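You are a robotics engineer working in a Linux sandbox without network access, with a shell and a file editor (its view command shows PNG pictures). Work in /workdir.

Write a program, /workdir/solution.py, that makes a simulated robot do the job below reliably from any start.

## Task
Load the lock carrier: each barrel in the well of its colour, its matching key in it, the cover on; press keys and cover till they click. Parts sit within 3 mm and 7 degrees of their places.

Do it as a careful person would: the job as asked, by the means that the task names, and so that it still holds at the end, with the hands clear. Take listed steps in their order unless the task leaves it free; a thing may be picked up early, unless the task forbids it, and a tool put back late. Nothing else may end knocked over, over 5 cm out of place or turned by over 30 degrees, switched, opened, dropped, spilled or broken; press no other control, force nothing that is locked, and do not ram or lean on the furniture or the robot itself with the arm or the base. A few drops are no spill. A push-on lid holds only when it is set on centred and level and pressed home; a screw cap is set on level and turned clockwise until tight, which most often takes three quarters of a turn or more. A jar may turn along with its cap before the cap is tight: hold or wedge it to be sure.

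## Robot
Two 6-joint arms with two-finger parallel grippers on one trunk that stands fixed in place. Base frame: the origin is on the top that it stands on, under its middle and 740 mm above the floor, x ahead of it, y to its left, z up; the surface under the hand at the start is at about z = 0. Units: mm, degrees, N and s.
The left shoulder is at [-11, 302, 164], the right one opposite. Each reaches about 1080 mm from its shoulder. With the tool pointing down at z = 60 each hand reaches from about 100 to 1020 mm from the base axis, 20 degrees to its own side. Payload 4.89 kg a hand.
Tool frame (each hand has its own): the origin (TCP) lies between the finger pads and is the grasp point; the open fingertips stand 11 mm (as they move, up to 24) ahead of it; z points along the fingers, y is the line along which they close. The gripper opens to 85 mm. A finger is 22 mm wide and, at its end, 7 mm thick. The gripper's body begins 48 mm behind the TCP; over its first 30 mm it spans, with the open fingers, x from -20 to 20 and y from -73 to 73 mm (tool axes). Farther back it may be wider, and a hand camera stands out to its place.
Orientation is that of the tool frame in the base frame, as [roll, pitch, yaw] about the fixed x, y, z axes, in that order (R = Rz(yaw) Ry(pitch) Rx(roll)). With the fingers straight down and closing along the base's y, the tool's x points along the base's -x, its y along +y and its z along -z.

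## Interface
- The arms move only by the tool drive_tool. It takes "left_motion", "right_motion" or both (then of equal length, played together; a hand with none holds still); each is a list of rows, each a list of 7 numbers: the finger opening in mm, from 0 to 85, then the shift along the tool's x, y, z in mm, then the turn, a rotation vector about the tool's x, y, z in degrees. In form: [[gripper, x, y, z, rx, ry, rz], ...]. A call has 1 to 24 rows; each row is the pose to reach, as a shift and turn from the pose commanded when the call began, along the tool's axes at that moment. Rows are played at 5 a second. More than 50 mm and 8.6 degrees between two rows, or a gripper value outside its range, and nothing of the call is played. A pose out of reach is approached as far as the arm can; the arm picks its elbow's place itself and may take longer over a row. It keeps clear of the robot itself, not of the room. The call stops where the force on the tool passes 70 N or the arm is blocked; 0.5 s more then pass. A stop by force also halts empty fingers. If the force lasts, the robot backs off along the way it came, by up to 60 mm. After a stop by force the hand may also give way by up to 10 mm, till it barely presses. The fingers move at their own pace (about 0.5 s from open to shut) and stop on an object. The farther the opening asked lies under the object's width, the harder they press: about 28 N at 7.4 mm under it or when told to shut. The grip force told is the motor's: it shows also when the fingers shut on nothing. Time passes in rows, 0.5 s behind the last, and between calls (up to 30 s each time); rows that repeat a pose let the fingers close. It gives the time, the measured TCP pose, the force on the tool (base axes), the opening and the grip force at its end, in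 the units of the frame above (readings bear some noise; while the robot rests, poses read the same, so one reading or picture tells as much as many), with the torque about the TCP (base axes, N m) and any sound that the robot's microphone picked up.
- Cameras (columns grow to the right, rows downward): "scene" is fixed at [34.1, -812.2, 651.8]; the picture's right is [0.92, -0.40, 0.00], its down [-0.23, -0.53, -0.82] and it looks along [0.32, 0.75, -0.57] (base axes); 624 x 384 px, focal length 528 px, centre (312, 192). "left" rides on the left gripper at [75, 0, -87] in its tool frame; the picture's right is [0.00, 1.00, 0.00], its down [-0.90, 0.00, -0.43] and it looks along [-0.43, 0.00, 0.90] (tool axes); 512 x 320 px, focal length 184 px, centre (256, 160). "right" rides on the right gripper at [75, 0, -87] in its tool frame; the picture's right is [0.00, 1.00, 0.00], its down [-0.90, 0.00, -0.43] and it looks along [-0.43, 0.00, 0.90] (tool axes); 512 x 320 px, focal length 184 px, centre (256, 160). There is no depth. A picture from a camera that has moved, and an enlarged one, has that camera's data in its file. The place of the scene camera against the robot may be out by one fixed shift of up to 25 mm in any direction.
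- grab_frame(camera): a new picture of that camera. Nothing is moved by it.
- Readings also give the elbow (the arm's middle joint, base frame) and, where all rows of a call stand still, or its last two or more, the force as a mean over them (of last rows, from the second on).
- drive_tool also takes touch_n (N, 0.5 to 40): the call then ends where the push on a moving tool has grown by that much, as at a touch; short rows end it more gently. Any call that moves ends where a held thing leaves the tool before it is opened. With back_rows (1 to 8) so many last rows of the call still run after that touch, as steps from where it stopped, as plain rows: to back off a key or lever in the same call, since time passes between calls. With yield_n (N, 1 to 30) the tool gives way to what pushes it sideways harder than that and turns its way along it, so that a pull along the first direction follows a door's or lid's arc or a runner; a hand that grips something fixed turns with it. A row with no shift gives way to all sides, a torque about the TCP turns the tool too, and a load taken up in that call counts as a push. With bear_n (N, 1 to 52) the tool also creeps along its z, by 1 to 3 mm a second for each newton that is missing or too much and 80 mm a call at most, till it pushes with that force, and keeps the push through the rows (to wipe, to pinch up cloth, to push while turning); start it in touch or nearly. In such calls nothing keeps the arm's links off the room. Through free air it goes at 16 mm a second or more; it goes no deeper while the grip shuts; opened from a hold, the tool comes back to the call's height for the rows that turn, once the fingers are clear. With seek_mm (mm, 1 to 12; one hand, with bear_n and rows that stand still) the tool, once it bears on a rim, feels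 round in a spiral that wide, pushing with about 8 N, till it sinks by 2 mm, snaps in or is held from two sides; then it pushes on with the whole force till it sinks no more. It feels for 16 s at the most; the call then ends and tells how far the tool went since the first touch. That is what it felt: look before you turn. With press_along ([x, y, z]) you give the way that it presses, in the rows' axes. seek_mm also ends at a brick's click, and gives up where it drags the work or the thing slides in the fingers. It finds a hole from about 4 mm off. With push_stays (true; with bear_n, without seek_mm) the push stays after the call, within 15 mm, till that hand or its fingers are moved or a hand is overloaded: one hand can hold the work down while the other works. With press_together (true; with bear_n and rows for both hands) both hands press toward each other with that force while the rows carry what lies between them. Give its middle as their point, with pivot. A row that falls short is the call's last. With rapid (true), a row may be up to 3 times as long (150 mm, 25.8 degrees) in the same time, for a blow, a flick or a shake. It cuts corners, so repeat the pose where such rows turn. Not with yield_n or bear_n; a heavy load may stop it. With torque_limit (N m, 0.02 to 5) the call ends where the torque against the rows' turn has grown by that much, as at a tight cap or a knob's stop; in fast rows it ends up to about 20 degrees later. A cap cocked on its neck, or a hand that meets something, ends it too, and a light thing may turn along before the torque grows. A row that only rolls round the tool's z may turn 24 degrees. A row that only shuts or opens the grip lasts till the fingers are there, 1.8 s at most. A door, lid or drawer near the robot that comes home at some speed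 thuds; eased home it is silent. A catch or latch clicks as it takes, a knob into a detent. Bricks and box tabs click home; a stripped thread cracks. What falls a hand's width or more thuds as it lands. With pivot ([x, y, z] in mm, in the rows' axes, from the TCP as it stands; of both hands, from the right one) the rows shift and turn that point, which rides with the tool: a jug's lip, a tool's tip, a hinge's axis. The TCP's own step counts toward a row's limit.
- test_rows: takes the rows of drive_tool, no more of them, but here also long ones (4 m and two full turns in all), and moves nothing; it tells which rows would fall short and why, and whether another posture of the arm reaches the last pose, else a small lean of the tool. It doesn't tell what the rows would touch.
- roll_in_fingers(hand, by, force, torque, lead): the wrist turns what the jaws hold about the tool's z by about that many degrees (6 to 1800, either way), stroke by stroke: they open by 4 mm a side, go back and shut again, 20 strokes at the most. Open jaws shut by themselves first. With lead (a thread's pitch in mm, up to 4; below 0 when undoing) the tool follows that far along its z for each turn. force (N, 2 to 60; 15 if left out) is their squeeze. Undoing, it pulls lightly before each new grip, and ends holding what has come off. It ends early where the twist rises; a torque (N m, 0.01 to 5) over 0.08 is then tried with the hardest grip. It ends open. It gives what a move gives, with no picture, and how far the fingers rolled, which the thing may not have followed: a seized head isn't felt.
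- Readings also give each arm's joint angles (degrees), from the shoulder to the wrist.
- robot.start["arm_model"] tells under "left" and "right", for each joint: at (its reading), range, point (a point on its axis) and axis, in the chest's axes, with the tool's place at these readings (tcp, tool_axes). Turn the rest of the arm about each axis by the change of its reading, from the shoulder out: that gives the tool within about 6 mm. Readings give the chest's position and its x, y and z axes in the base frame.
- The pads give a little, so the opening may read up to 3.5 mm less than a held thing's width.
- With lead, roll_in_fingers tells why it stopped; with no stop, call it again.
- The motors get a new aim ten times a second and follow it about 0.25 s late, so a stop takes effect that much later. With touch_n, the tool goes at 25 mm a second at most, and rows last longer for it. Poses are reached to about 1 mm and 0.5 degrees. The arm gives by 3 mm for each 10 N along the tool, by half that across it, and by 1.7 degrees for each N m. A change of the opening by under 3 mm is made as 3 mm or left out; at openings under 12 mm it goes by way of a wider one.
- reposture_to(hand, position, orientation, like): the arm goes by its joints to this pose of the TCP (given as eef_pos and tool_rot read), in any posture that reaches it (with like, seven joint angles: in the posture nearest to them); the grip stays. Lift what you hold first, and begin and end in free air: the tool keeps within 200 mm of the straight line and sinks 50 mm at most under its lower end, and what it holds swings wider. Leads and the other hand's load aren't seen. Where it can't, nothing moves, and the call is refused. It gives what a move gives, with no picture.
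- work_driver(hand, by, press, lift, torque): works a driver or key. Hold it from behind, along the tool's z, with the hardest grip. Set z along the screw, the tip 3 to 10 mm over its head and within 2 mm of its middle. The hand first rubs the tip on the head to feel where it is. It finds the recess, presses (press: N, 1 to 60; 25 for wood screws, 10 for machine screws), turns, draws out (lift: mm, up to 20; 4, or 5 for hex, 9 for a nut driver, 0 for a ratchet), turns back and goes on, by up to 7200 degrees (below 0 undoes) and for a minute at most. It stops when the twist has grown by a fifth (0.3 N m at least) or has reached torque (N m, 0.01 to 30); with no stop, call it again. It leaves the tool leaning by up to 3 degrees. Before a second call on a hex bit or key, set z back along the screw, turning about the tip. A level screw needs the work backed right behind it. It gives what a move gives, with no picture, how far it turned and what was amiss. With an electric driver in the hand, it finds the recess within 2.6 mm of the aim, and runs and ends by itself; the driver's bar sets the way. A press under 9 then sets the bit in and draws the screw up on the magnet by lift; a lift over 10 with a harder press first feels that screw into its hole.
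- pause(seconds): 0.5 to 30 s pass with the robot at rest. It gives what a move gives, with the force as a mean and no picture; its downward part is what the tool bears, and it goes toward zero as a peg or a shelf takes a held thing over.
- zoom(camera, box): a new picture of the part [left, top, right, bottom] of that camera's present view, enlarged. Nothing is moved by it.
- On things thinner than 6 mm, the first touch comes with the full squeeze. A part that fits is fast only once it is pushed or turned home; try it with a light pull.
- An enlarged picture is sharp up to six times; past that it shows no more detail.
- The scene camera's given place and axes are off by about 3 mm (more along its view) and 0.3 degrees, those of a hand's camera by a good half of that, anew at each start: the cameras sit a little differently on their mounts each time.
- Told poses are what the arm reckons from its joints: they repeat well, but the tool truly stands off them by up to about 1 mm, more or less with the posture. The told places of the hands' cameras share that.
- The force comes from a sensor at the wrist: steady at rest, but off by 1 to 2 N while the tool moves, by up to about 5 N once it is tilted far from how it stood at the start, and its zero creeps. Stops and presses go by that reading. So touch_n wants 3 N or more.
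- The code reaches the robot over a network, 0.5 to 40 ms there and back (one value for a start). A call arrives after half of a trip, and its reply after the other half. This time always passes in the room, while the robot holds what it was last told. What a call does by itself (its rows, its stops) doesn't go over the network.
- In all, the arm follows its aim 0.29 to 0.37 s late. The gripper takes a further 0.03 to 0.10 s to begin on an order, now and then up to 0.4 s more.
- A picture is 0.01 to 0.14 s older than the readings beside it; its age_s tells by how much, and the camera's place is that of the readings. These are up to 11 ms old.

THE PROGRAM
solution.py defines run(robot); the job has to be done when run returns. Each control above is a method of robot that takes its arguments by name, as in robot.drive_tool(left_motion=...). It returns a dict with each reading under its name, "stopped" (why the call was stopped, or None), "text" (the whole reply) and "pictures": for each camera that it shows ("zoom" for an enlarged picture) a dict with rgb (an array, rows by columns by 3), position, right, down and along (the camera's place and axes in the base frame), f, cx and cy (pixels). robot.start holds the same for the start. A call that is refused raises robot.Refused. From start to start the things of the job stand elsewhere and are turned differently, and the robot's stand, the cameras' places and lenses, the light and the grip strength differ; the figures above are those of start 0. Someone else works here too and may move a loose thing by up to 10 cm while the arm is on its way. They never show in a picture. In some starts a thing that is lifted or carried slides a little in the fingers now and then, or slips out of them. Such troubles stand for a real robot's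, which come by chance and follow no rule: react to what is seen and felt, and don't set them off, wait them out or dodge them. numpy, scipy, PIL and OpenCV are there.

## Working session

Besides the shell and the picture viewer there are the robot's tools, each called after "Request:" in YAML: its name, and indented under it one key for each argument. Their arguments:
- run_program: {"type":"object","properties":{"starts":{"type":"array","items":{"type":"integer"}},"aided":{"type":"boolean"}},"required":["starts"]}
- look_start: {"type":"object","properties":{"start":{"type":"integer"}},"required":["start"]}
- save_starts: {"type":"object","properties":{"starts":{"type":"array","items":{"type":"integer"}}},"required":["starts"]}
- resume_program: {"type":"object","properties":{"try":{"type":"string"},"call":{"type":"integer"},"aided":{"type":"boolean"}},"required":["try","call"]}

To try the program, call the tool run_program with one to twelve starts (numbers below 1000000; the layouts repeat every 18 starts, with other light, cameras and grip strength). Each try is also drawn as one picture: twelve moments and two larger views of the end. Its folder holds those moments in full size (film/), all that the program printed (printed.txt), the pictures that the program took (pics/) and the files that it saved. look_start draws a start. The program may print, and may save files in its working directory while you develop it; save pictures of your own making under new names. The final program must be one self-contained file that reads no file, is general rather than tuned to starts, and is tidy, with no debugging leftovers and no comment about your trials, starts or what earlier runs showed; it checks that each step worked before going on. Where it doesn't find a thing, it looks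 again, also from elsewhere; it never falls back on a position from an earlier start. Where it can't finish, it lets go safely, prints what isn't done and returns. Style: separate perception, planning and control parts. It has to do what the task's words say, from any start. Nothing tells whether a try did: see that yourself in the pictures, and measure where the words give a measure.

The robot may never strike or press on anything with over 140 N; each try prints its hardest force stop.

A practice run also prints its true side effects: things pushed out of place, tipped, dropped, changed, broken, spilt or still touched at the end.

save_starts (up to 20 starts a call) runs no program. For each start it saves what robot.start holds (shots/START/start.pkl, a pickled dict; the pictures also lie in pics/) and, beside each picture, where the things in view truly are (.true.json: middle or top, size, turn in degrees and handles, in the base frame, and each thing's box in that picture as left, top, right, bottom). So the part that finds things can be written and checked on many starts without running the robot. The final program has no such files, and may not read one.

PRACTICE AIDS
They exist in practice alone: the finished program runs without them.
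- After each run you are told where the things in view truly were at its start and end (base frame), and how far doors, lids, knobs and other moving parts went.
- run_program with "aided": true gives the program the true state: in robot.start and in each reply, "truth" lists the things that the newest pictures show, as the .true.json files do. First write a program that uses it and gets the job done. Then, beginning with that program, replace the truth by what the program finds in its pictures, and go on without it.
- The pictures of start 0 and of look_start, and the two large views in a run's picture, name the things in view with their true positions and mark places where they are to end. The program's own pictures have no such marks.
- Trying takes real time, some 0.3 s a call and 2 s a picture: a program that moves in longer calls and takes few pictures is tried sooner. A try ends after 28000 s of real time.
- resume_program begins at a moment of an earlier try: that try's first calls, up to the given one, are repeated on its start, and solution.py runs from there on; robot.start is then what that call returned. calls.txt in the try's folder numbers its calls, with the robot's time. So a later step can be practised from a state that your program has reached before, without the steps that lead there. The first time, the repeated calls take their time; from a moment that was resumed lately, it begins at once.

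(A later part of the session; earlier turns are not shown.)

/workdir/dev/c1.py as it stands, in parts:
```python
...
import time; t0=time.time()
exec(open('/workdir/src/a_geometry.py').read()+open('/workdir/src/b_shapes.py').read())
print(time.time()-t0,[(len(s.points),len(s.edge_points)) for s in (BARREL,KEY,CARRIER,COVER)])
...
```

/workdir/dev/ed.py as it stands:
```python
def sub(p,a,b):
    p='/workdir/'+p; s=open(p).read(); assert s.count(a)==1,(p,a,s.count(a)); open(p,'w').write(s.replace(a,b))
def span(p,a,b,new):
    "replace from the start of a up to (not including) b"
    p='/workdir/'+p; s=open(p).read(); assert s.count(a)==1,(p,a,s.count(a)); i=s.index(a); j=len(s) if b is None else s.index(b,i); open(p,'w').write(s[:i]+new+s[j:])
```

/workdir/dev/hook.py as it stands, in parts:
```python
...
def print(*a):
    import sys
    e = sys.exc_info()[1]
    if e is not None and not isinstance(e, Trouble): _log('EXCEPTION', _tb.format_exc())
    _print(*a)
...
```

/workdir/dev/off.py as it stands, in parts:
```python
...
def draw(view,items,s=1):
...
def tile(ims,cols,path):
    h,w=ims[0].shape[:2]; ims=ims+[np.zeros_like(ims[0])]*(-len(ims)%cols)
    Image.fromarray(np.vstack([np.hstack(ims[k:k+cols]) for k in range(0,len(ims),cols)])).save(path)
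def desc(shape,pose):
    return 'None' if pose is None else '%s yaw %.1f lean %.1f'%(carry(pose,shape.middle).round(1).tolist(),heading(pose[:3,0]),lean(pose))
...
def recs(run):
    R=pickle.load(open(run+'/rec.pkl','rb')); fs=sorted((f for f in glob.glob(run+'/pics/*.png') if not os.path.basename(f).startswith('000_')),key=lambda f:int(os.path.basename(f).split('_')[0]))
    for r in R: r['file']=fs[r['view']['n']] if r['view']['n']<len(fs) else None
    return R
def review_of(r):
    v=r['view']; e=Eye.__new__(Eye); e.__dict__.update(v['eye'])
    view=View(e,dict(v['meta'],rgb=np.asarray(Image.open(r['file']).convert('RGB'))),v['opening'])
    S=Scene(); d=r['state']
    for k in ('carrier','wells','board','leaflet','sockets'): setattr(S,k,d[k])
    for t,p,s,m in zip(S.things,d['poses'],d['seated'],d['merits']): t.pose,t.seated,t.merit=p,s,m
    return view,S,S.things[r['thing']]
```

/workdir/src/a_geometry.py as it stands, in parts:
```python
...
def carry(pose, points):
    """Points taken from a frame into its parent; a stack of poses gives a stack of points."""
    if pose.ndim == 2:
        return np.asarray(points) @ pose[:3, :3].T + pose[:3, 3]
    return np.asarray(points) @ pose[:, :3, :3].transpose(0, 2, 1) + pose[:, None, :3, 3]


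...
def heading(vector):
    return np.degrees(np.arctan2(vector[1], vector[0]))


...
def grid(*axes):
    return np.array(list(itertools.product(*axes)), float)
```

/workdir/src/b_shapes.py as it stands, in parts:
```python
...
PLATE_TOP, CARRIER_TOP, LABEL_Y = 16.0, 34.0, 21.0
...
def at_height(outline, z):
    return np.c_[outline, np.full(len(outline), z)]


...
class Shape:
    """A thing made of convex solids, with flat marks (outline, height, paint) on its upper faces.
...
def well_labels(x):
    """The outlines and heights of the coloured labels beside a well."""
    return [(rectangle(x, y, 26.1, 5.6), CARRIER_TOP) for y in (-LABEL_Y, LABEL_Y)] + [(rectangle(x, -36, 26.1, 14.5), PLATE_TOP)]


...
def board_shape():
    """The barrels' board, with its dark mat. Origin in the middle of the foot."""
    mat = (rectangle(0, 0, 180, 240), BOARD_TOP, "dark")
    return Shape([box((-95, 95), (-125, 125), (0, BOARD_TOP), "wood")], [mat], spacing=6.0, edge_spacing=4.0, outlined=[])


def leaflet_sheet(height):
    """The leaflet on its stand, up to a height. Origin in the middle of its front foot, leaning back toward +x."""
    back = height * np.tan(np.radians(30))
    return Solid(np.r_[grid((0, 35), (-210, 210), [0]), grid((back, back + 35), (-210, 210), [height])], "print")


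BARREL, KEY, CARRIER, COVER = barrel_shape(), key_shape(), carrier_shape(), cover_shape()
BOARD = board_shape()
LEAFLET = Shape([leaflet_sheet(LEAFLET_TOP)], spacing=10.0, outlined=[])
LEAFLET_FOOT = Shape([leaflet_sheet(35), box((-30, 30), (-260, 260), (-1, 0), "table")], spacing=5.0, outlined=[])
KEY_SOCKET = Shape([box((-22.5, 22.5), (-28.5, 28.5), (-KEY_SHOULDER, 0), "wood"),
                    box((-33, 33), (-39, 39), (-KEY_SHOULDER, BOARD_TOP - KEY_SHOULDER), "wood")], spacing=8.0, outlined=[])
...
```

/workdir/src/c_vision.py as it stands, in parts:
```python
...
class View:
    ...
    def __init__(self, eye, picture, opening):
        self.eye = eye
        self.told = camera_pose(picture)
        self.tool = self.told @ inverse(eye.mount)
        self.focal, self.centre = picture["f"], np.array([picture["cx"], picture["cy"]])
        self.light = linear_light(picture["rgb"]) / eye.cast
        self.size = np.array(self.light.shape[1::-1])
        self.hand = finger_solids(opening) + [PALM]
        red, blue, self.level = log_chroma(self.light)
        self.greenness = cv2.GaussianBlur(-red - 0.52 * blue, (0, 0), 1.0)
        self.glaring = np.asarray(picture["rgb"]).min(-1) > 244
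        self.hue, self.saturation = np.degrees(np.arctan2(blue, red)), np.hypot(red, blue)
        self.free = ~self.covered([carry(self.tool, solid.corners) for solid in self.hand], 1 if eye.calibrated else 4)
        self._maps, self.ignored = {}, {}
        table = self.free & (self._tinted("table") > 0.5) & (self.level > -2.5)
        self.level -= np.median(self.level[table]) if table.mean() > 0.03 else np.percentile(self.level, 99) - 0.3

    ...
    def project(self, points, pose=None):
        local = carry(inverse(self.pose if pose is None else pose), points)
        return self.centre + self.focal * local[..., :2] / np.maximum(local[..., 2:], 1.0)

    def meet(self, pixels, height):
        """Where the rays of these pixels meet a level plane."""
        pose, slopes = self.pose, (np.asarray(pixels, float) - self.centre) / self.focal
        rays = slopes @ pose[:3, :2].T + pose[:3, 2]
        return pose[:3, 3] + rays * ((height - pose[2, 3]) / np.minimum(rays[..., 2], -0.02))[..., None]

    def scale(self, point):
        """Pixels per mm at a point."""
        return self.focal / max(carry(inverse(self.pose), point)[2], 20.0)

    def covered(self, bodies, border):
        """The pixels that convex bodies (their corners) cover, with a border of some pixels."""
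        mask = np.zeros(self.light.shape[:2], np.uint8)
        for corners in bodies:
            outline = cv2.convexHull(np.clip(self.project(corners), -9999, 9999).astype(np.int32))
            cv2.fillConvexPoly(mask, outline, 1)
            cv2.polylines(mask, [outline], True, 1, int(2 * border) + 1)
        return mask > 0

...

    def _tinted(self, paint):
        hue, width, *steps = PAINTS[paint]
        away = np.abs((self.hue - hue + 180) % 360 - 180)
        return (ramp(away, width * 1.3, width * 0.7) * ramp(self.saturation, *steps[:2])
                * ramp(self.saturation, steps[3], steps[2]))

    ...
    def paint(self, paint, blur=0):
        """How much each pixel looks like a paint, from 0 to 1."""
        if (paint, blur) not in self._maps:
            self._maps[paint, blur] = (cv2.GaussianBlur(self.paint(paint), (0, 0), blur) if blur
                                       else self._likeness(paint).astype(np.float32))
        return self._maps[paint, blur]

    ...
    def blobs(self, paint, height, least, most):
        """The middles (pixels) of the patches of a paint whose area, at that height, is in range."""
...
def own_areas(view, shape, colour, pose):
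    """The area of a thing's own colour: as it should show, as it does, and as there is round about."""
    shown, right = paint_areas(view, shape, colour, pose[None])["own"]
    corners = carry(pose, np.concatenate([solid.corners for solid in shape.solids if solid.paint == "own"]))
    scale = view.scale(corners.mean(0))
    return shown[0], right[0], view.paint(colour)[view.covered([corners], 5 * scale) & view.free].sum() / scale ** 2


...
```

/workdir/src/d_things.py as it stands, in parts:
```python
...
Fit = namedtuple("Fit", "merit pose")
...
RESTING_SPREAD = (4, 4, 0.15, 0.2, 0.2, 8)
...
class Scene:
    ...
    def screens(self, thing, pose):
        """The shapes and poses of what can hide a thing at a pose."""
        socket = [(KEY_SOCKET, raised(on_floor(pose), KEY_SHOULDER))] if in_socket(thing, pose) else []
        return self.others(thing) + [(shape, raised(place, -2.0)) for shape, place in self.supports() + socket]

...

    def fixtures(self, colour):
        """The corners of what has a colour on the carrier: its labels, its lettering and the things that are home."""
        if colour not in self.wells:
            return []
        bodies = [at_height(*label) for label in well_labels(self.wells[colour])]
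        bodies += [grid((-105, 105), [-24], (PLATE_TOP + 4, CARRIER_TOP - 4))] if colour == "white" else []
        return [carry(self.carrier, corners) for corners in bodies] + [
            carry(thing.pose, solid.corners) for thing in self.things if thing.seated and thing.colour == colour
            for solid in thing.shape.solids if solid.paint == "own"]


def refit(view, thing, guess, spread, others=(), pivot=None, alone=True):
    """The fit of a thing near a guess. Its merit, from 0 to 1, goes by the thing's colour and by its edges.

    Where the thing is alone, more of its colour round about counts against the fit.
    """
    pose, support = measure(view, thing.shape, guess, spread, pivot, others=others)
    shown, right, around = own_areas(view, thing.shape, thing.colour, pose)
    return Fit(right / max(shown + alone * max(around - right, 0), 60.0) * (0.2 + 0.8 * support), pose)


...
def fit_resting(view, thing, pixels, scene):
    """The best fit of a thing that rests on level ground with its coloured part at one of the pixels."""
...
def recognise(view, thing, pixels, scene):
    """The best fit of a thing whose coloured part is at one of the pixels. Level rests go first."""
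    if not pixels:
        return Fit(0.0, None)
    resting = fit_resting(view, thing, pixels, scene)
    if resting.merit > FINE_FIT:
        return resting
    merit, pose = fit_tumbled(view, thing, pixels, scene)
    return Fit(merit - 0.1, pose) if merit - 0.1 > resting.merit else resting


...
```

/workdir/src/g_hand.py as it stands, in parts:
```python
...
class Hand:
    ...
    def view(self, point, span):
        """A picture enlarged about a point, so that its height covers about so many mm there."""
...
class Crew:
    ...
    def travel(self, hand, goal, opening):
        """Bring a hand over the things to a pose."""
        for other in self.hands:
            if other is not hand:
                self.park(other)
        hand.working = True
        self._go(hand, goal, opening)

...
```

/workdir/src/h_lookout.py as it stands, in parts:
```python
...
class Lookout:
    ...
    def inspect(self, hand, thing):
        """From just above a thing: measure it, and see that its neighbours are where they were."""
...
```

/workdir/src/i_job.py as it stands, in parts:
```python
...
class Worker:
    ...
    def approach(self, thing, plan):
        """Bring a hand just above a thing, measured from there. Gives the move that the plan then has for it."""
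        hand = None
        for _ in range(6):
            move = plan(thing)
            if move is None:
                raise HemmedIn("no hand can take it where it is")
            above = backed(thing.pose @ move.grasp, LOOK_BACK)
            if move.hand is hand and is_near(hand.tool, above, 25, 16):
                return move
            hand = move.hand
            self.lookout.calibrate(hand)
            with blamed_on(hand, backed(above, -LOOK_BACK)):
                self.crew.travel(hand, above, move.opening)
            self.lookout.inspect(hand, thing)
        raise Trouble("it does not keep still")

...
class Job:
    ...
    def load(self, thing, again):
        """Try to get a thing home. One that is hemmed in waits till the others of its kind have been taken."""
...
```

```bash
cd /workdir && grep -n -E "white barrel|TROUBLE|GONE|calibrate" runs/033_start242/log.txt | cut -c1-170 | head -40; grep -E "white barrel" runs/032_start242/log.txt | cut -c1-170 | head -8; cat dev/v1.py
```

```text
2:[20 t31]   calibrate 3 [1.09, 0.92, 2.75, -0.04, 0.1, 0.02] 0.13
25:[36 t35]   place white barrel 0.69 [376.9, 173.7, 29.5] yaw 93 lean 0 seat -
39:[49 t90]   weak white barrel 0.00 [350.0, 286.0, 35.0]
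57:[82 t183]   calibrate 3 [-0.25, -0.18, -0.87, 0.04, 0.02, 0.01] 0.13
118:[169 t334] TROUBLE the right arm finds no way
127:[180 t416] TROUBLE the fingers did not get hold of it
203:[292 t619] plan white barrel right cost 7.6 w 17 home True tilt-in-thing 0 goal [348.0, 23.0, 16.0] tool lean 0 cpu 1.5
204:[296 t624]   weak white barrel 0.00 [377.0, 174.0, 44.0]
205:[296 t624] TROUBLE it is no longer where it was
208:[302 t626]   place white barrel 0.78 [376.7, 171.6, 29.5] yaw 94 lean 0 seat -
210:[303 t626] plan white barrel right cost 7.6 w 17 home True tilt-in-thing 0 goal [348.0, 23.0, 16.0] tool lean 0 cpu 1.6
211:[307 t641]   weak white barrel 0.00 [377.0, 172.0, 44.0]
212:[307 t641] TROUBLE it is no longer where it was
213:[312 t644]   weak white barrel 0.28 [390.0, 276.0, 35.0]
214:[312 t644]   place white barrel 0.28 [381.0, 292.9, 16.1] yaw 8 lean 90 seat -
216:[313 t644]   place white barrel 0.78 [376.5, 171.5, 29.5] yaw 94 lean 0 seat -
218:[314 t644] plan white barrel right cost 7.6 w 17 home True tilt-in-thing 0 goal [348.0, 23.0, 16.0] tool lean 0 cpu 1.6
219:[318 t658]   weak white barrel 0.00 [377.0, 172.0, 44.0]
220:[318 t658] TROUBLE it is no longer where it was
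223:[324 t661]   place white barrel 0.78 [376.6, 171.5, 29.5] yaw 94 lean 0 seat -
225:[325 t661] plan white barrel right cost 7.6 w 17 home True tilt-in-thing 0 goal [348.0, 23.0, 16.0] tool lean 0 cpu 1.6
226:[329 t676]   weak white barrel 0.00 [377.0, 172.0, 44.0]
227:[329 t676] TROUBLE it is no longer where it was
230:[335 t678]   place white barrel 0.79 [376.4, 171.4, 29.5] yaw 94 lean 0 seat -
232:[336 t678] plan white barrel right cost 7.6 w 17 home True tilt-in-thing 0 goal [348.0, 23.0, 16.0] tool lean 0 cpu 1.6
233:[340 t694]   weak white barrel 0.00 [376.0, 171.0, 44.0]
234:[340 t694] TROUBLE it is no longer where it was
235:[345 t696]   weak white barrel 0.35 [391.0, 277.0, 35.0]
236:[345 t696]   place white barrel 0.35 [413.2, 280.8, 16.5] yaw -88 lean 90 seat -
238:[346 t696]   place white barrel 0.77 [376.6, 171.6, 29.5] yaw 94 lean 0 seat -
240:[347 t696] plan white barrel right cost 7.6 w 17 home True tilt-in-thing 0 goal [348.0, 23.0, 16.0] tool lean 0 cpu 1.5
241:[351 t711]   weak white barrel 0.00 [377.0, 172.0, 44.0]
242:[351 t711] TROUBLE it is no longer where it was
245:[357 t713]   place white barrel 0.77 [376.4, 171.6, 29.5] yaw 94 lean 0 seat -
249:[364 t726]   place white barrel 0.77 [376.4, 171.7, 29.5] yaw 94 lean 0 seat -
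251:[365 t726] plan white barrel right cost 7.6 w 17 home True tilt-in-thing 0 goal [348.0, 23.0, 16.0] tool lean 0 cpu 1.5
252:[365 t726] plan white barrel right cost 7.6 w 17 home True tilt-in-thing 0 goal [348.0, 23.0, 16.0] tool lean 0 cpu 1.5
253:[369 t741]   weak white barrel 0.00 [376.0, 172.0, 44.0]
254:[369 t741] TROUBLE it is no longer where it was
257:[375 t744]   place white barrel 0.77 [376.5, 171.4, 29.5] yaw 94 lean 0 seat -
[35 t35]   place white barrel 0.68 [377.2, 173.4, 29.5] yaw 93 lean 0 seat -
[48 t91]   weak white barrel 0.00 [350.0, 286.0, 35.0]
[300 t571] plan white barrel right cost 6.0 w 33 home True tilt-in-thing 0 goal [348.0, 23.0, 16.0] tool lean 0 cpu 1.5
[305 t578]   place white barrel 0.80 [376.8, 171.1, 29.5] yaw 94 lean 0 seat -
[305 t578] plan white barrel right cost 3.7 w 33 home True tilt-in-thing 0 goal [348.0, 23.0, 16.0] tool lean 0 cpu 1.4
[315 t593]   held white barrel 0.63  [-0.3, -0.5, -0.3, -0.2, -0.1, 0.6]
[319 t598]   held white barrel 0.46  [0.3, -0.2, 0.3, 0.1, 0.2, 0.1]
[326 t606]   place white barrel 0.86 [347.7, 22.7, 36.7] yaw 26 lean 0 seat [-0.3, -0.2, 0.2, 0.1, -0.1, -0.2]
exec(open('/workdir/dev/off.py').read())
R=recs(sys.argv[1]); calls=[int(x) for x in sys.argv[2:]]; ims=[]
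for c in calls:
    r=[r for r in R if r['view']['call']==c][-1]; view,S,t=review_of(r)
    im=draw(view,[(t.shape,r['fit'][1])]); 
    if r['what']!='recognise':
        g=draw(view,[(t.shape,r['arg'])]); m=(g==(255,0,255)).all(-1); im[m]=(0,255,255)
    cv2.putText(im,'%d %s %.2f'%(c,r['what'],r['fit'][0]),(4,14),0,.5,(255,255,255),1); ims.append(im)
tile(ims,3,'/tmp/m.png')
```

```bash
cd /workdir && cat > /tmp/t.py <<'EOF'
exec(open('/workdir/dev/off.py').read())
R=recs('runs/033_start242'); ims=[]
for c in (296,307):
    r=[r for r in R if r['view']['call']==c][-1]; view,S,t=review_of(r)
    print(r['file'], r['arg'], r['view']['eye']['cast'], [ (round(float(x),2)) for x in r['view']['eye']['error']])
    ims+= [np.asarray(Image.open(r['file']).convert('RGB')), draw(view,[]), np.repeat((view.paint('white')*255).astype('u1')[...,None],3,2)]
    p=view.project(np.array([377,172,44.])).astype(int); print(p, view.hue[p[1],p[0]],view.saturation[p[1],p[0]],view.level[p[1],p[0]])
    mask=((view.paint('white')>0.5)&view.free).astype('u1'); st=cv2.connectedComponentsWithStats(mask)[2]; print(sorted(st[1:,4]/view.scale(np.array([377,172,44.]))**2)[::-1][:5])
tile(ims,3,'/tmp/m.png')
EOF
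python /tmp/t.py
```

```text
runs/033_start242/pics/338_zoom.png [] [0.9849521  1.         0.97350216] [-0.25, -0.18, -0.87, 0.04, 0.02, 0.01]
[251 161] -70.02518 1.3456322 -0.5035268
[np.float64(1967.2243650515843), np.float64(28.204378883768687), np.float64(15.158300545461584), np.float64(8.821633923998135), np.float64(5.591176430703044)]
runs/033_start242/pics/350_zoom.png [] [0.97585684 1.         0.98237365] [-0.25, -0.18, -0.87, 0.04, 0.02, 0.01]
[257 162] -69.163 1.3436028 -0.46618116
[np.float64(1972.9482271686627), np.float64(22.482690427290944), np.float64(13.759897966429431), np.float64(10.811348402194552), np.float64(7.739942606116554)]
```

View /tmp/m.png

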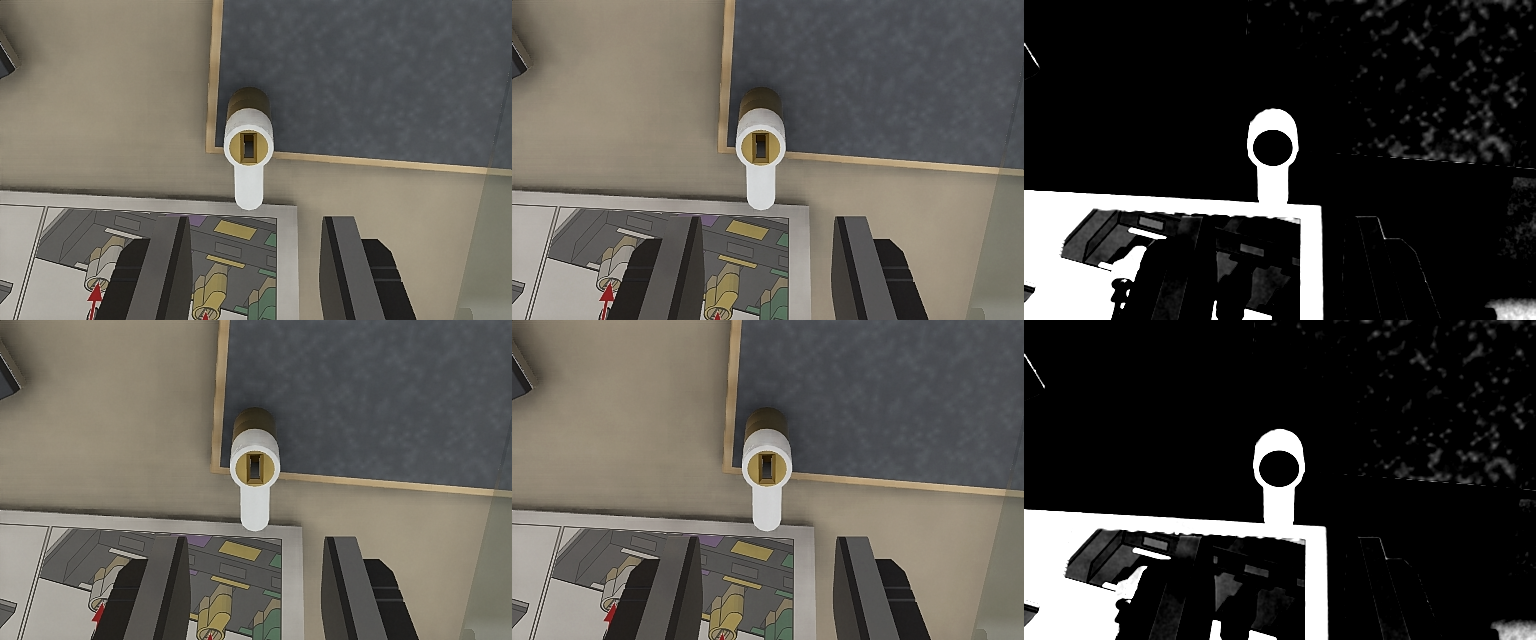

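```bash
cd /workdir && grep -n "covered(" src/*.py && cat > /tmp/e.py <<'EOF'
exec(open('dev/ed.py').read())
span('src/c_vision.py','    def covered(self, bodies, border):','    def _tinted','''    def covered(self, bodies, margin, border=0):
        """The pixels that convex bodies (their corners) cover, with a margin of some mm and a border of some pixels."""
        mask = np.zeros(self.light.shape[:2], np.uint8)
        for corners in bodies:
            outline = cv2.convexHull(np.clip(self.project(corners), -9999, 9999).astype(np.int32))
            cv2.fillConvexPoly(mask, outline, 1)
            cv2.polylines(mask, [outline], True, 1, int(2 * (margin * self.scale(corners.mean(0)) + border)) + 1)
        return mask > 0

    def blank(self, paint, bodies):
        """From now on, take no notice of a paint where these bodies (their corners) are."""
        if bodies:
            self.ignored[paint] = self.covered(bodies, 2.0, 1)
            kept = self.paint(paint) * ~self.ignored[paint]
            self._maps = {key: likeness for key, likeness in self._maps.items() if key[0] != paint} | {(paint, 0): kept}

''')
sub('src/c_vision.py','''for solid in self.hand], 1 if eye.calibrated else 4)''','''for solid in self.hand], 0, 1 if eye.calibrated else 4)''')
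sub('src/c_vision.py','''    scale = view.scale(corners.mean(0))
    return shown[0], right[0], view.paint(colour)[view.covered([corners], 5 * scale) & view.free].sum() / scale ** 2
''','''    around = view.paint(colour)[view.covered([corners], 5.0) & view.free].sum() / view.scale(corners.mean(0)) ** 2
    return shown[0], right[0], around
''')
sub('src/b_shapes.py','''KEY_SOCKET = Shape(''','''LEAFLET_HEM = [leaflet_sheet(60).corners * (1, 1 / 6, 1) + (-4, y, 0) for y in range(-175, 176, 70)]
KEY_SOCKET = Shape(''')
span('src/d_things.py','    def fixtures(self, colour):','def refit(','''    def fixtures(self, colour):
        """The corners of what has a colour and is not loose: labels, lettering, the leaflet's hem and the things that are home."""
        bodies = [(thing.pose, solid.corners) for thing in self.things if thing.seated and thing.colour == colour
                  for solid in thing.shape.solids if solid.paint == "own"]
        if colour in (self.wells or {}):
            bodies += [(self.carrier, at_height(*label)) for label in well_labels(self.wells[colour])]
        if colour == "white":
            bodies += [(self.carrier, LETTERING), *((self.leaflet, piece) for piece in LEAFLET_HEM)]
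        return [carry(pose, corners) for pose, corners in bodies if pose is not None]


''')
sub('src/b_shapes.py','''BOARD = board_shape()
''','''LETTERING = grid((-105, 105), [-24], (PLATE_TOP + 4, CARRIER_TOP - 4))
BOARD = board_shape()
''')
sub('src/d_things.py','''    if not pixels:
        return Fit(0.0, None)
    resting''','''    if not pixels:
        known = thing.pose
        return Fit(0.0, None) if known is None else refit(view, thing, known, RESTING_SPREAD, scene.screens(thing, known))
    resting''')
sub('src/i_job.py','''                self.crew.travel(hand, above, move.opening)
            self.lookout.inspect(hand, thing)
''','''                self.crew.travel(hand, above, move.opening)
                self.lookout.inspect(hand, thing)
''')
EOF
python /tmp/e.py && cat > /tmp/t.py <<'EOF'
exec(open('/workdir/dev/off.py').read())
R=recs('runs/033_start242'); ims=[]
for c in (296,307,302):
    r=[r for r in R if r['view']['call']==c][-1]; view,S,t=review_of(r)
    f0=recognise(view,t,[],S)
    view.blank('white',S.fixtures('white'))
    point=np.array([377,172,44.])
    px=[p for p in view.blobs('white',44,*t.kind.patch) if np.linalg.norm(view.meet(p,44)-point)<27][:3]
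    f=recognise(view,t,px,S); print(f0.merit,px,f.merit,desc(BARREL,f.pose))
    ims+= [draw(view,[(BARREL,f.pose)]), np.repeat((view.paint('white')*200+55*view.ignored['white']).astype('u1')[...,None],3,2)]
tile(ims,2,'/tmp/m.png')
EOF
python /tmp/t.py; sed -n 112,135p runs/033_start242/log.txt | cut -c1-200
```

```text
src/c_vision.py:74:        self.free = ~self.covered([carry(self.tool, solid.corners) for solid in self.hand], 1 if eye.calibrated else 4)
src/c_vision.py:101:    def covered(self, bodies, border):
src/c_vision.py:113:            self.ignored[paint] = self.covered(bodies, 2.0 * self.scale(bodies[0][0]) + 1)
src/c_vision.py:233:    return shown[0], right[0], view.paint(colour)[view.covered([corners], 5 * scale) & view.free].sum() / scale ** 2
0.2769991676571615 [array([248.85037675, 142.34499462])] 0.2995338480221049 [377.0, 172.1, 29.5] yaw 87.1 lean 0.1
0.6491689983214111 [array([254.99377369, 142.40687602])] 0.7819955530790421 [377.2, 171.0, 29.5] yaw 93.7 lean 0.0
0.0 [array([254.71144279, 162.18955224])] 0.13321100398777969 [385.4, 170.8, 50.5] yaw 95.9 lean 0.0
[163 t297] plan yellow barrel right cost 7.8 w 33 home False tilt-in-thing 90 goal [228.0, 80.0, 7.0] tool lean 0 cpu 24.9
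[168 t334]       recognise error [-0.5, -2.8, 4.3] lean 87/90
[168 t334]   weak yellow barrel 0.41 [106.0, 275.0, 12.0]
[168 t334]   place yellow barrel 0.41 [118.5, 266.2, 11.3] yaw -115 lean 87 seat -
[168 t334] plan yellow barrel right cost 5.3 w 33 home False tilt-in-thing 90 goal [228.0, 80.0, 7.0] tool lean 0 cpu 25.3
[169 t334]   test_rows right hand would fall short: row 5 (row 5: the arm would meet the other arm; short by 65.0 mm and 0.0 degrees; another posture of the arm reaches the last pose)
[169 t334] TROUBLE the right arm finds no way
[169 t334] plan yellow barrel right cost 9.6 w 33 home False tilt-in-thing 105 goal [228.0, 80.0, 7.0] tool lean 15 cpu 24.1
[173 t389]       recognise error [5.0, -7.4, 9.0] lean 90/90
[173 t389]   weak yellow barrel 0.30 [106.0, 274.0, 12.0]
[173 t389]   place yellow barrel 0.30 [124.0, 261.6, 16.0] yaw -126 lean 90 seat -
[173 t389] plan yellow barrel right cost 6.4 w 33 home False tilt-in-thing 105 goal [228.0, 80.0, 7.0] tool lean 15 cpu 13.2
[177 t410]   feel False off [0.3, 0.1, -0.2] rot [0.0, -0.2, 0.1] f [0.5, -0.5, -0.7] w 46.7 clicks 0
[178 t412]   grip 0 w 0.0 moved [0.7, 1.2, 6.2] f [-0.7, 0.1, 12.6]
[179 t414]   grip 47 w 46.7 moved [-0.2, -0.5, 0.3] f [0.3, -0.4, -0.1]
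[180 t416] TROUBLE the fingers did not get hold of it
[186 t422]       recognise error [-0.7, -0.9, 0.1] lean 90/90
[186 t422]   place yellow barrel 0.65 [112.3, 263.1, 7.1] yaw -130 lean 90 seat -
[188 t422]       recognise error [-0.8, -0.9, 0.0] lean 90/90
[188 t422] visited (np.float64(139.5), np.float64(248.7), 0) board [264.8, 249.5, 4.5] yaw 86 lean 0 leaflet [414.0, -22.0] missing []
[193 t440]       recognise error [-1.1, -1.2, 0.0] lean 90/90
[193 t440]   place yellow barrel 0.72 [111.9, 262.8, 7.0] yaw -130 lean 90 seat -
[194 t440] visited (np.float64(139.5), np.float64(248.7), 100) board [264.8, 249.5, 4.5] yaw 86 lean 0 leaflet [414.0, -22.0] missing []
[194 t440] plan yellow barrel right cost 11.7 w 33 home False tilt-in-thing 120 goal [220.0, 72.0, 7.0] tool lean 30 cpu 12.6
```

View /tmp/m.png

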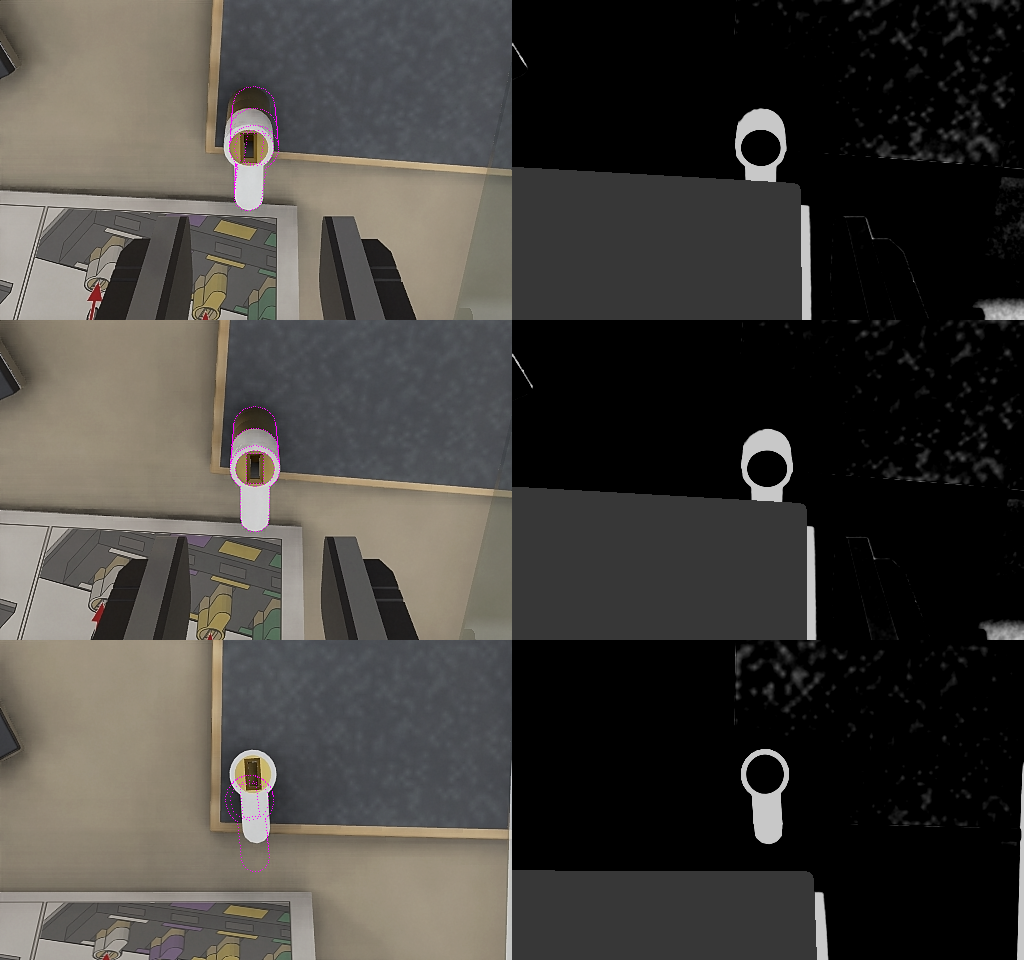

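```bash
cd /workdir && cat > /tmp/t.py <<'EOF'
exec(open('/workdir/dev/off.py').read())
R=recs('runs/033_start242'); ims=[]
for c in (168,173,186):
    r=[r for r in R if r['view']['call']==c and r['thing']==3][-1]; view,S,t=review_of(r)
    view.blank('yellow',S.fixtures('yellow'))
    f=fit_resting(view,t,r['arg'],S); print(r['arg'],f.merit,desc(BARREL,f.pose),'board',desc(BOARD,S.board), 'prior',desc(BARREL,t.pose))
    ims+= [draw(view,[(BARREL,r['fit'][1])]), draw(view,[(BARREL,f.pose),(BOARD,S.board)]), np.stack([view.paint('yellow'),view.paint('brass'),view.paint('hole')],-1).__mul__(255).astype('u1')]
tile(ims,3,'/tmp/m.png')
EOF
python /tmp/t.py; grep -h "yellow barrel" runs/033_start242/log.txt | head -5 | cut -c1-150
```

```text
[array([256.32489146, 154.31283164])] 0.40599365494577605 [118.5, 266.2, 11.3] yaw -115.1 lean 87.5 board [264.8, 249.5, 4.5] yaw 85.7 lean 0.0 prior [118.2, 267.0, 11.3] yaw -115.5 lean 87.5
[array([254.552016  , 157.74992305])] 0.2972283881186117 [124.0, 261.6, 16.0] yaw -126.2 lean 90.0 board [264.8, 249.5, 4.5] yaw 85.7 lean 0.0 prior [118.5, 266.2, 11.3] yaw -115.1 lean 87.5
[array([252.32654462, 163.87505721])] 0.6473416334454749 [112.3, 263.1, 7.1] yaw -130.3 lean 90.0 board [264.8, 249.5, 4.5] yaw 85.7 lean 0.0 prior None
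[30 t35]   weak yellow barrel 0.23 [167.0, 114.0, 35.0]
[38 t35] visited (340, -60, 0) board [264.8, 249.5, 4.5] yaw 86 lean 0 leaflet [414.0, -22.0] missing ['red barrel', 'green barrel', 'yellow barrel', 
[46 t90]   weak yellow barrel 0.11 [145.0, 261.0, 35.0]
[47 t90]   weak yellow barrel 0.10 [133.0, 278.0, 35.0]
[51 t90] visited (320, 190, 0) board [264.8, 249.5, 4.5] yaw 86 lean 0 leaflet [414.0, -22.0] missing ['yellow barrel']
```

View /tmp/m.png

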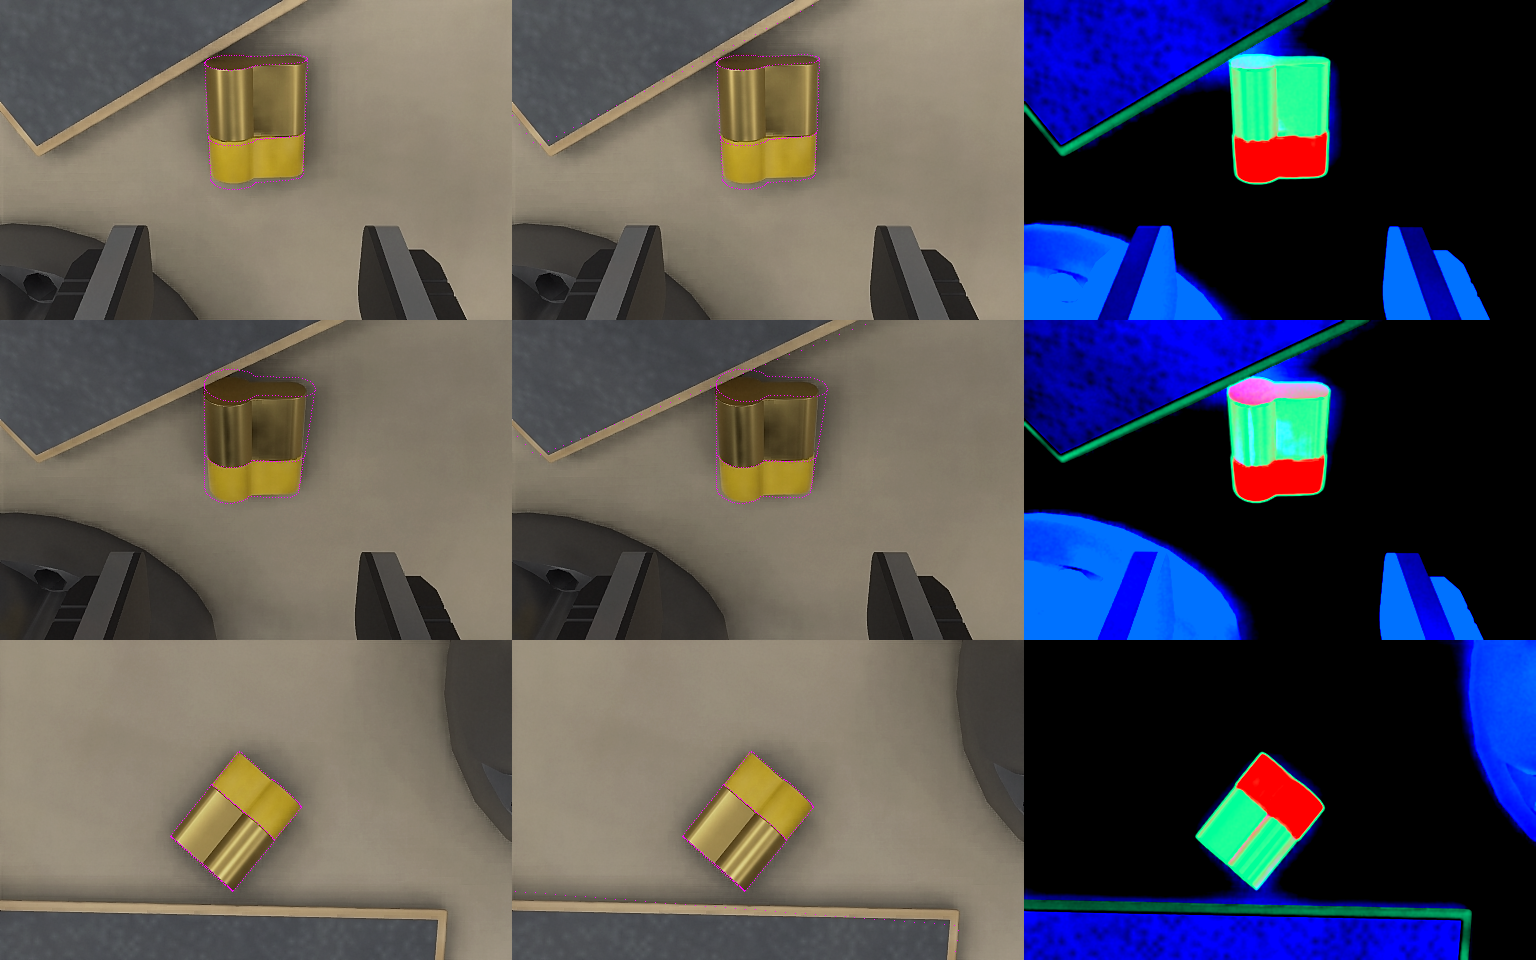

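```bash
cd /workdir && cat > /tmp/t.py <<'EOF'
exec(open('/workdir/dev/off.py').read())
T={}
for f in glob.glob('shots/*/pics/*.true.json'):
    s=int(f.split('/')[1]); d=json.load(open(f)); d=d if isinstance(d,list) else d.get('things',d)
    for t in d:
        if isinstance(t,dict) and t.get('name')=='barrel board': T[s%18]=t
print(sorted(T), next(iter(T.values())))
for run in sorted(glob.glob('runs/0[23][2-8]_*')):
    if not os.path.exists(run+'/scene.pkl'): continue
    s=int(run.split('start')[1]); d=pickle.load(open(run+'/scene.pkl','rb')); b=d['board']
    if s%18 not in T:
        for r in recs(run):
            for t in r['view']['truth'] or []:
                if isinstance(t,dict) and t.get('name')=='barrel board': T[s%18]=t
    if s%18 in T and b is not None:
        t=T[s%18]; yaw=t.get('yaw',t.get('turn'))
        print(run[5:], s%18, (b[:2,3]-t['centre'][:2]).round(1), round((heading(b[:3,0])-yaw+90)%180-90,1))
EOF
python /tmp/t.py
```

```text
[0, 2, 3, 7, 9, 10, 12, 13, 14, 17] {'name': 'barrel board', 'centre': [297.0, 139.0, 5.0], 'size': [190.0, 250.0, 9.0], 'yaw': -90.0, 'tilt': 0, 'foot_top_z': [0.0, 9.0], 'box': [279, 0, 391, 125]}
024_start129 3 [ 0.3 -1.6] 0.4
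024_start133 7 [0.6 0.6] 0.1
024_start134 8 [1.9 9.4] 3.1
024_start135 9 [-0.8  0.2] -0.4
024_start137 11 [ 0.5 -1.8] 0.7
024_start140 14 [ 0.5 -1.2] 0.0
024_start142 16 [0.9 0.2] 0.0
024_start143 17 [-0.4  1.2] -0.1
026_start144 0 [-8.8 -0.4] -9.9
026_start146 2 [ 0.3 -1.3] 0.5
026_start148 4 [-1.2 -0.2] 0.5
026_start155 11 [ 0.8 -2.4] 0.8
027_start166 4 [-0.5 -1.9] 0.3
027_start173 11 [ 2.2 -1.8] 0.7
028_start180 0 [ 0.5 -0.1] -0.5
028_start181 1 [-3.7 -1.5] -2.1
028_start182 2 [-0.4 -1.2] 0.7
028_start183 3 [-0.3  1. ] 0.2
028_start185 5 [-0.1 -0.3] 0.4
028_start186 6 [0.9 0.6] -0.2
028_start190 10 [0.8 0.2] 0.1
028_start192 12 [ 1.2 -1.1] -0.3
028_start193 13 [-0.5 -0.9] 0.1
028_start195 15 [1.  0.5] -0.4
028_start196 16 [-0.  -0.4] 0.1
032_start191 11 [-0.3 -0.6] 0.9
032_start201 3 [ 0.2 -0.5] 0.0
032_start206 8 [-3.1 -5.7] -3.4
032_start219 3 [-0.3 -1.4] 0.2
032_start224 8 [-2.3 -3.9] -3.2
032_start231 15 [-2.7 -2. ] -0.1
032_start239 5 [-0.9 -1.7] 0.3
032_start242 8 [-0.3  0.4] -0.3
033_start129 3 [ 0.8 -1.7] 0.4
033_start142 16 [ 0.9 -0. ] 0.0
033_start219 3 [-0.5 -1.4] 0.2
033_start231 15 [ 0.9 -1.5] -0.1
033_start239 5 [-0.7 -2. ] 0.4
033_start242 8 [-4.2 -2.5] -3.3
```

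```bash
cd /workdir && ls runs/033_start242/pics | head -30 | tr '\n' ' '; cat runs/033_start242/pics/$(ls runs/033_start242/pics | grep -v ^000 | grep left.json | head -1); grep -n "def load" -A12 dev/tools.py
```

```text
000_left.json 000_left.png 000_right.json 000_right.png 000_scene.json 000_scene.png 011_left.json 011_left.png 012_zoom.json 012_zoom.png 016_left.json 016_left.png 017_zoom.json 017_zoom.png 021_zoom.json 021_zoom.png 024_zoom.json 024_zoom.png 028_left.json 028_left.png 029_zoom.json 029_zoom.png 030_zoom.json 030_zoom.png 031_zoom.json 031_zoom.png 032_zoom.json 032_zoom.png 034_zoom.json 034_zoom.png {"position": [344.1, -60.1, 450.0], "right": [0.0012, 1.0, -0.0001], "down": [0.9642, -0.0011, 0.265], "along": [0.265, -0.0003, -0.9642], "f": 183.5, "cx": 256.0, "cy": 160.0, "age_s": 0.034}4:def load(path):
5-    p=json.load(open(path[:-4]+'.json'))
6-    for k in ('position','right','down','along'): p[k]=np.array(p[k],float)
7-    p['rgb']=np.array(Image.open(path).convert('RGB')); return p
8:def loadn(run,n): return load(glob.glob(f'/workdir/runs/{run:03d}_*/pics/{n:03d}_*.png')[0])
9-def project(pic,P):
10-    d=np.asarray(P,float)-pic['position']; z=d@pic['along']
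11-    return np.stack([pic['cx']+pic['f']*(d@pic['right'])/z,pic['cy']+pic['f']*(d@pic['down'])/z],-1)
12-def unproject(pic,uv,n,d):
13-    uv=np.asarray(uv,float)
14-    r=(uv[...,:1]-pic['cx'])/pic['f']*pic['right']+(uv[...,1:]-pic['cy'])/pic['f']*pic['down']+pic['along']
15-    n=np.array(n,float)
16-    t=(d-pic['position']@n)/(r@n)
17-    return pic['position']+r*t[...,None]
18-def Rz(a): return Rot.from_euler('z',a,degrees=True).as_matrix()
19-def rect(pic,o,ex,ey,xr,yr,s=8):
20-    xs=np.arange(xr[0],xr[1],1/s); ys=np.arange(yr[0],yr[1],1/s)
```

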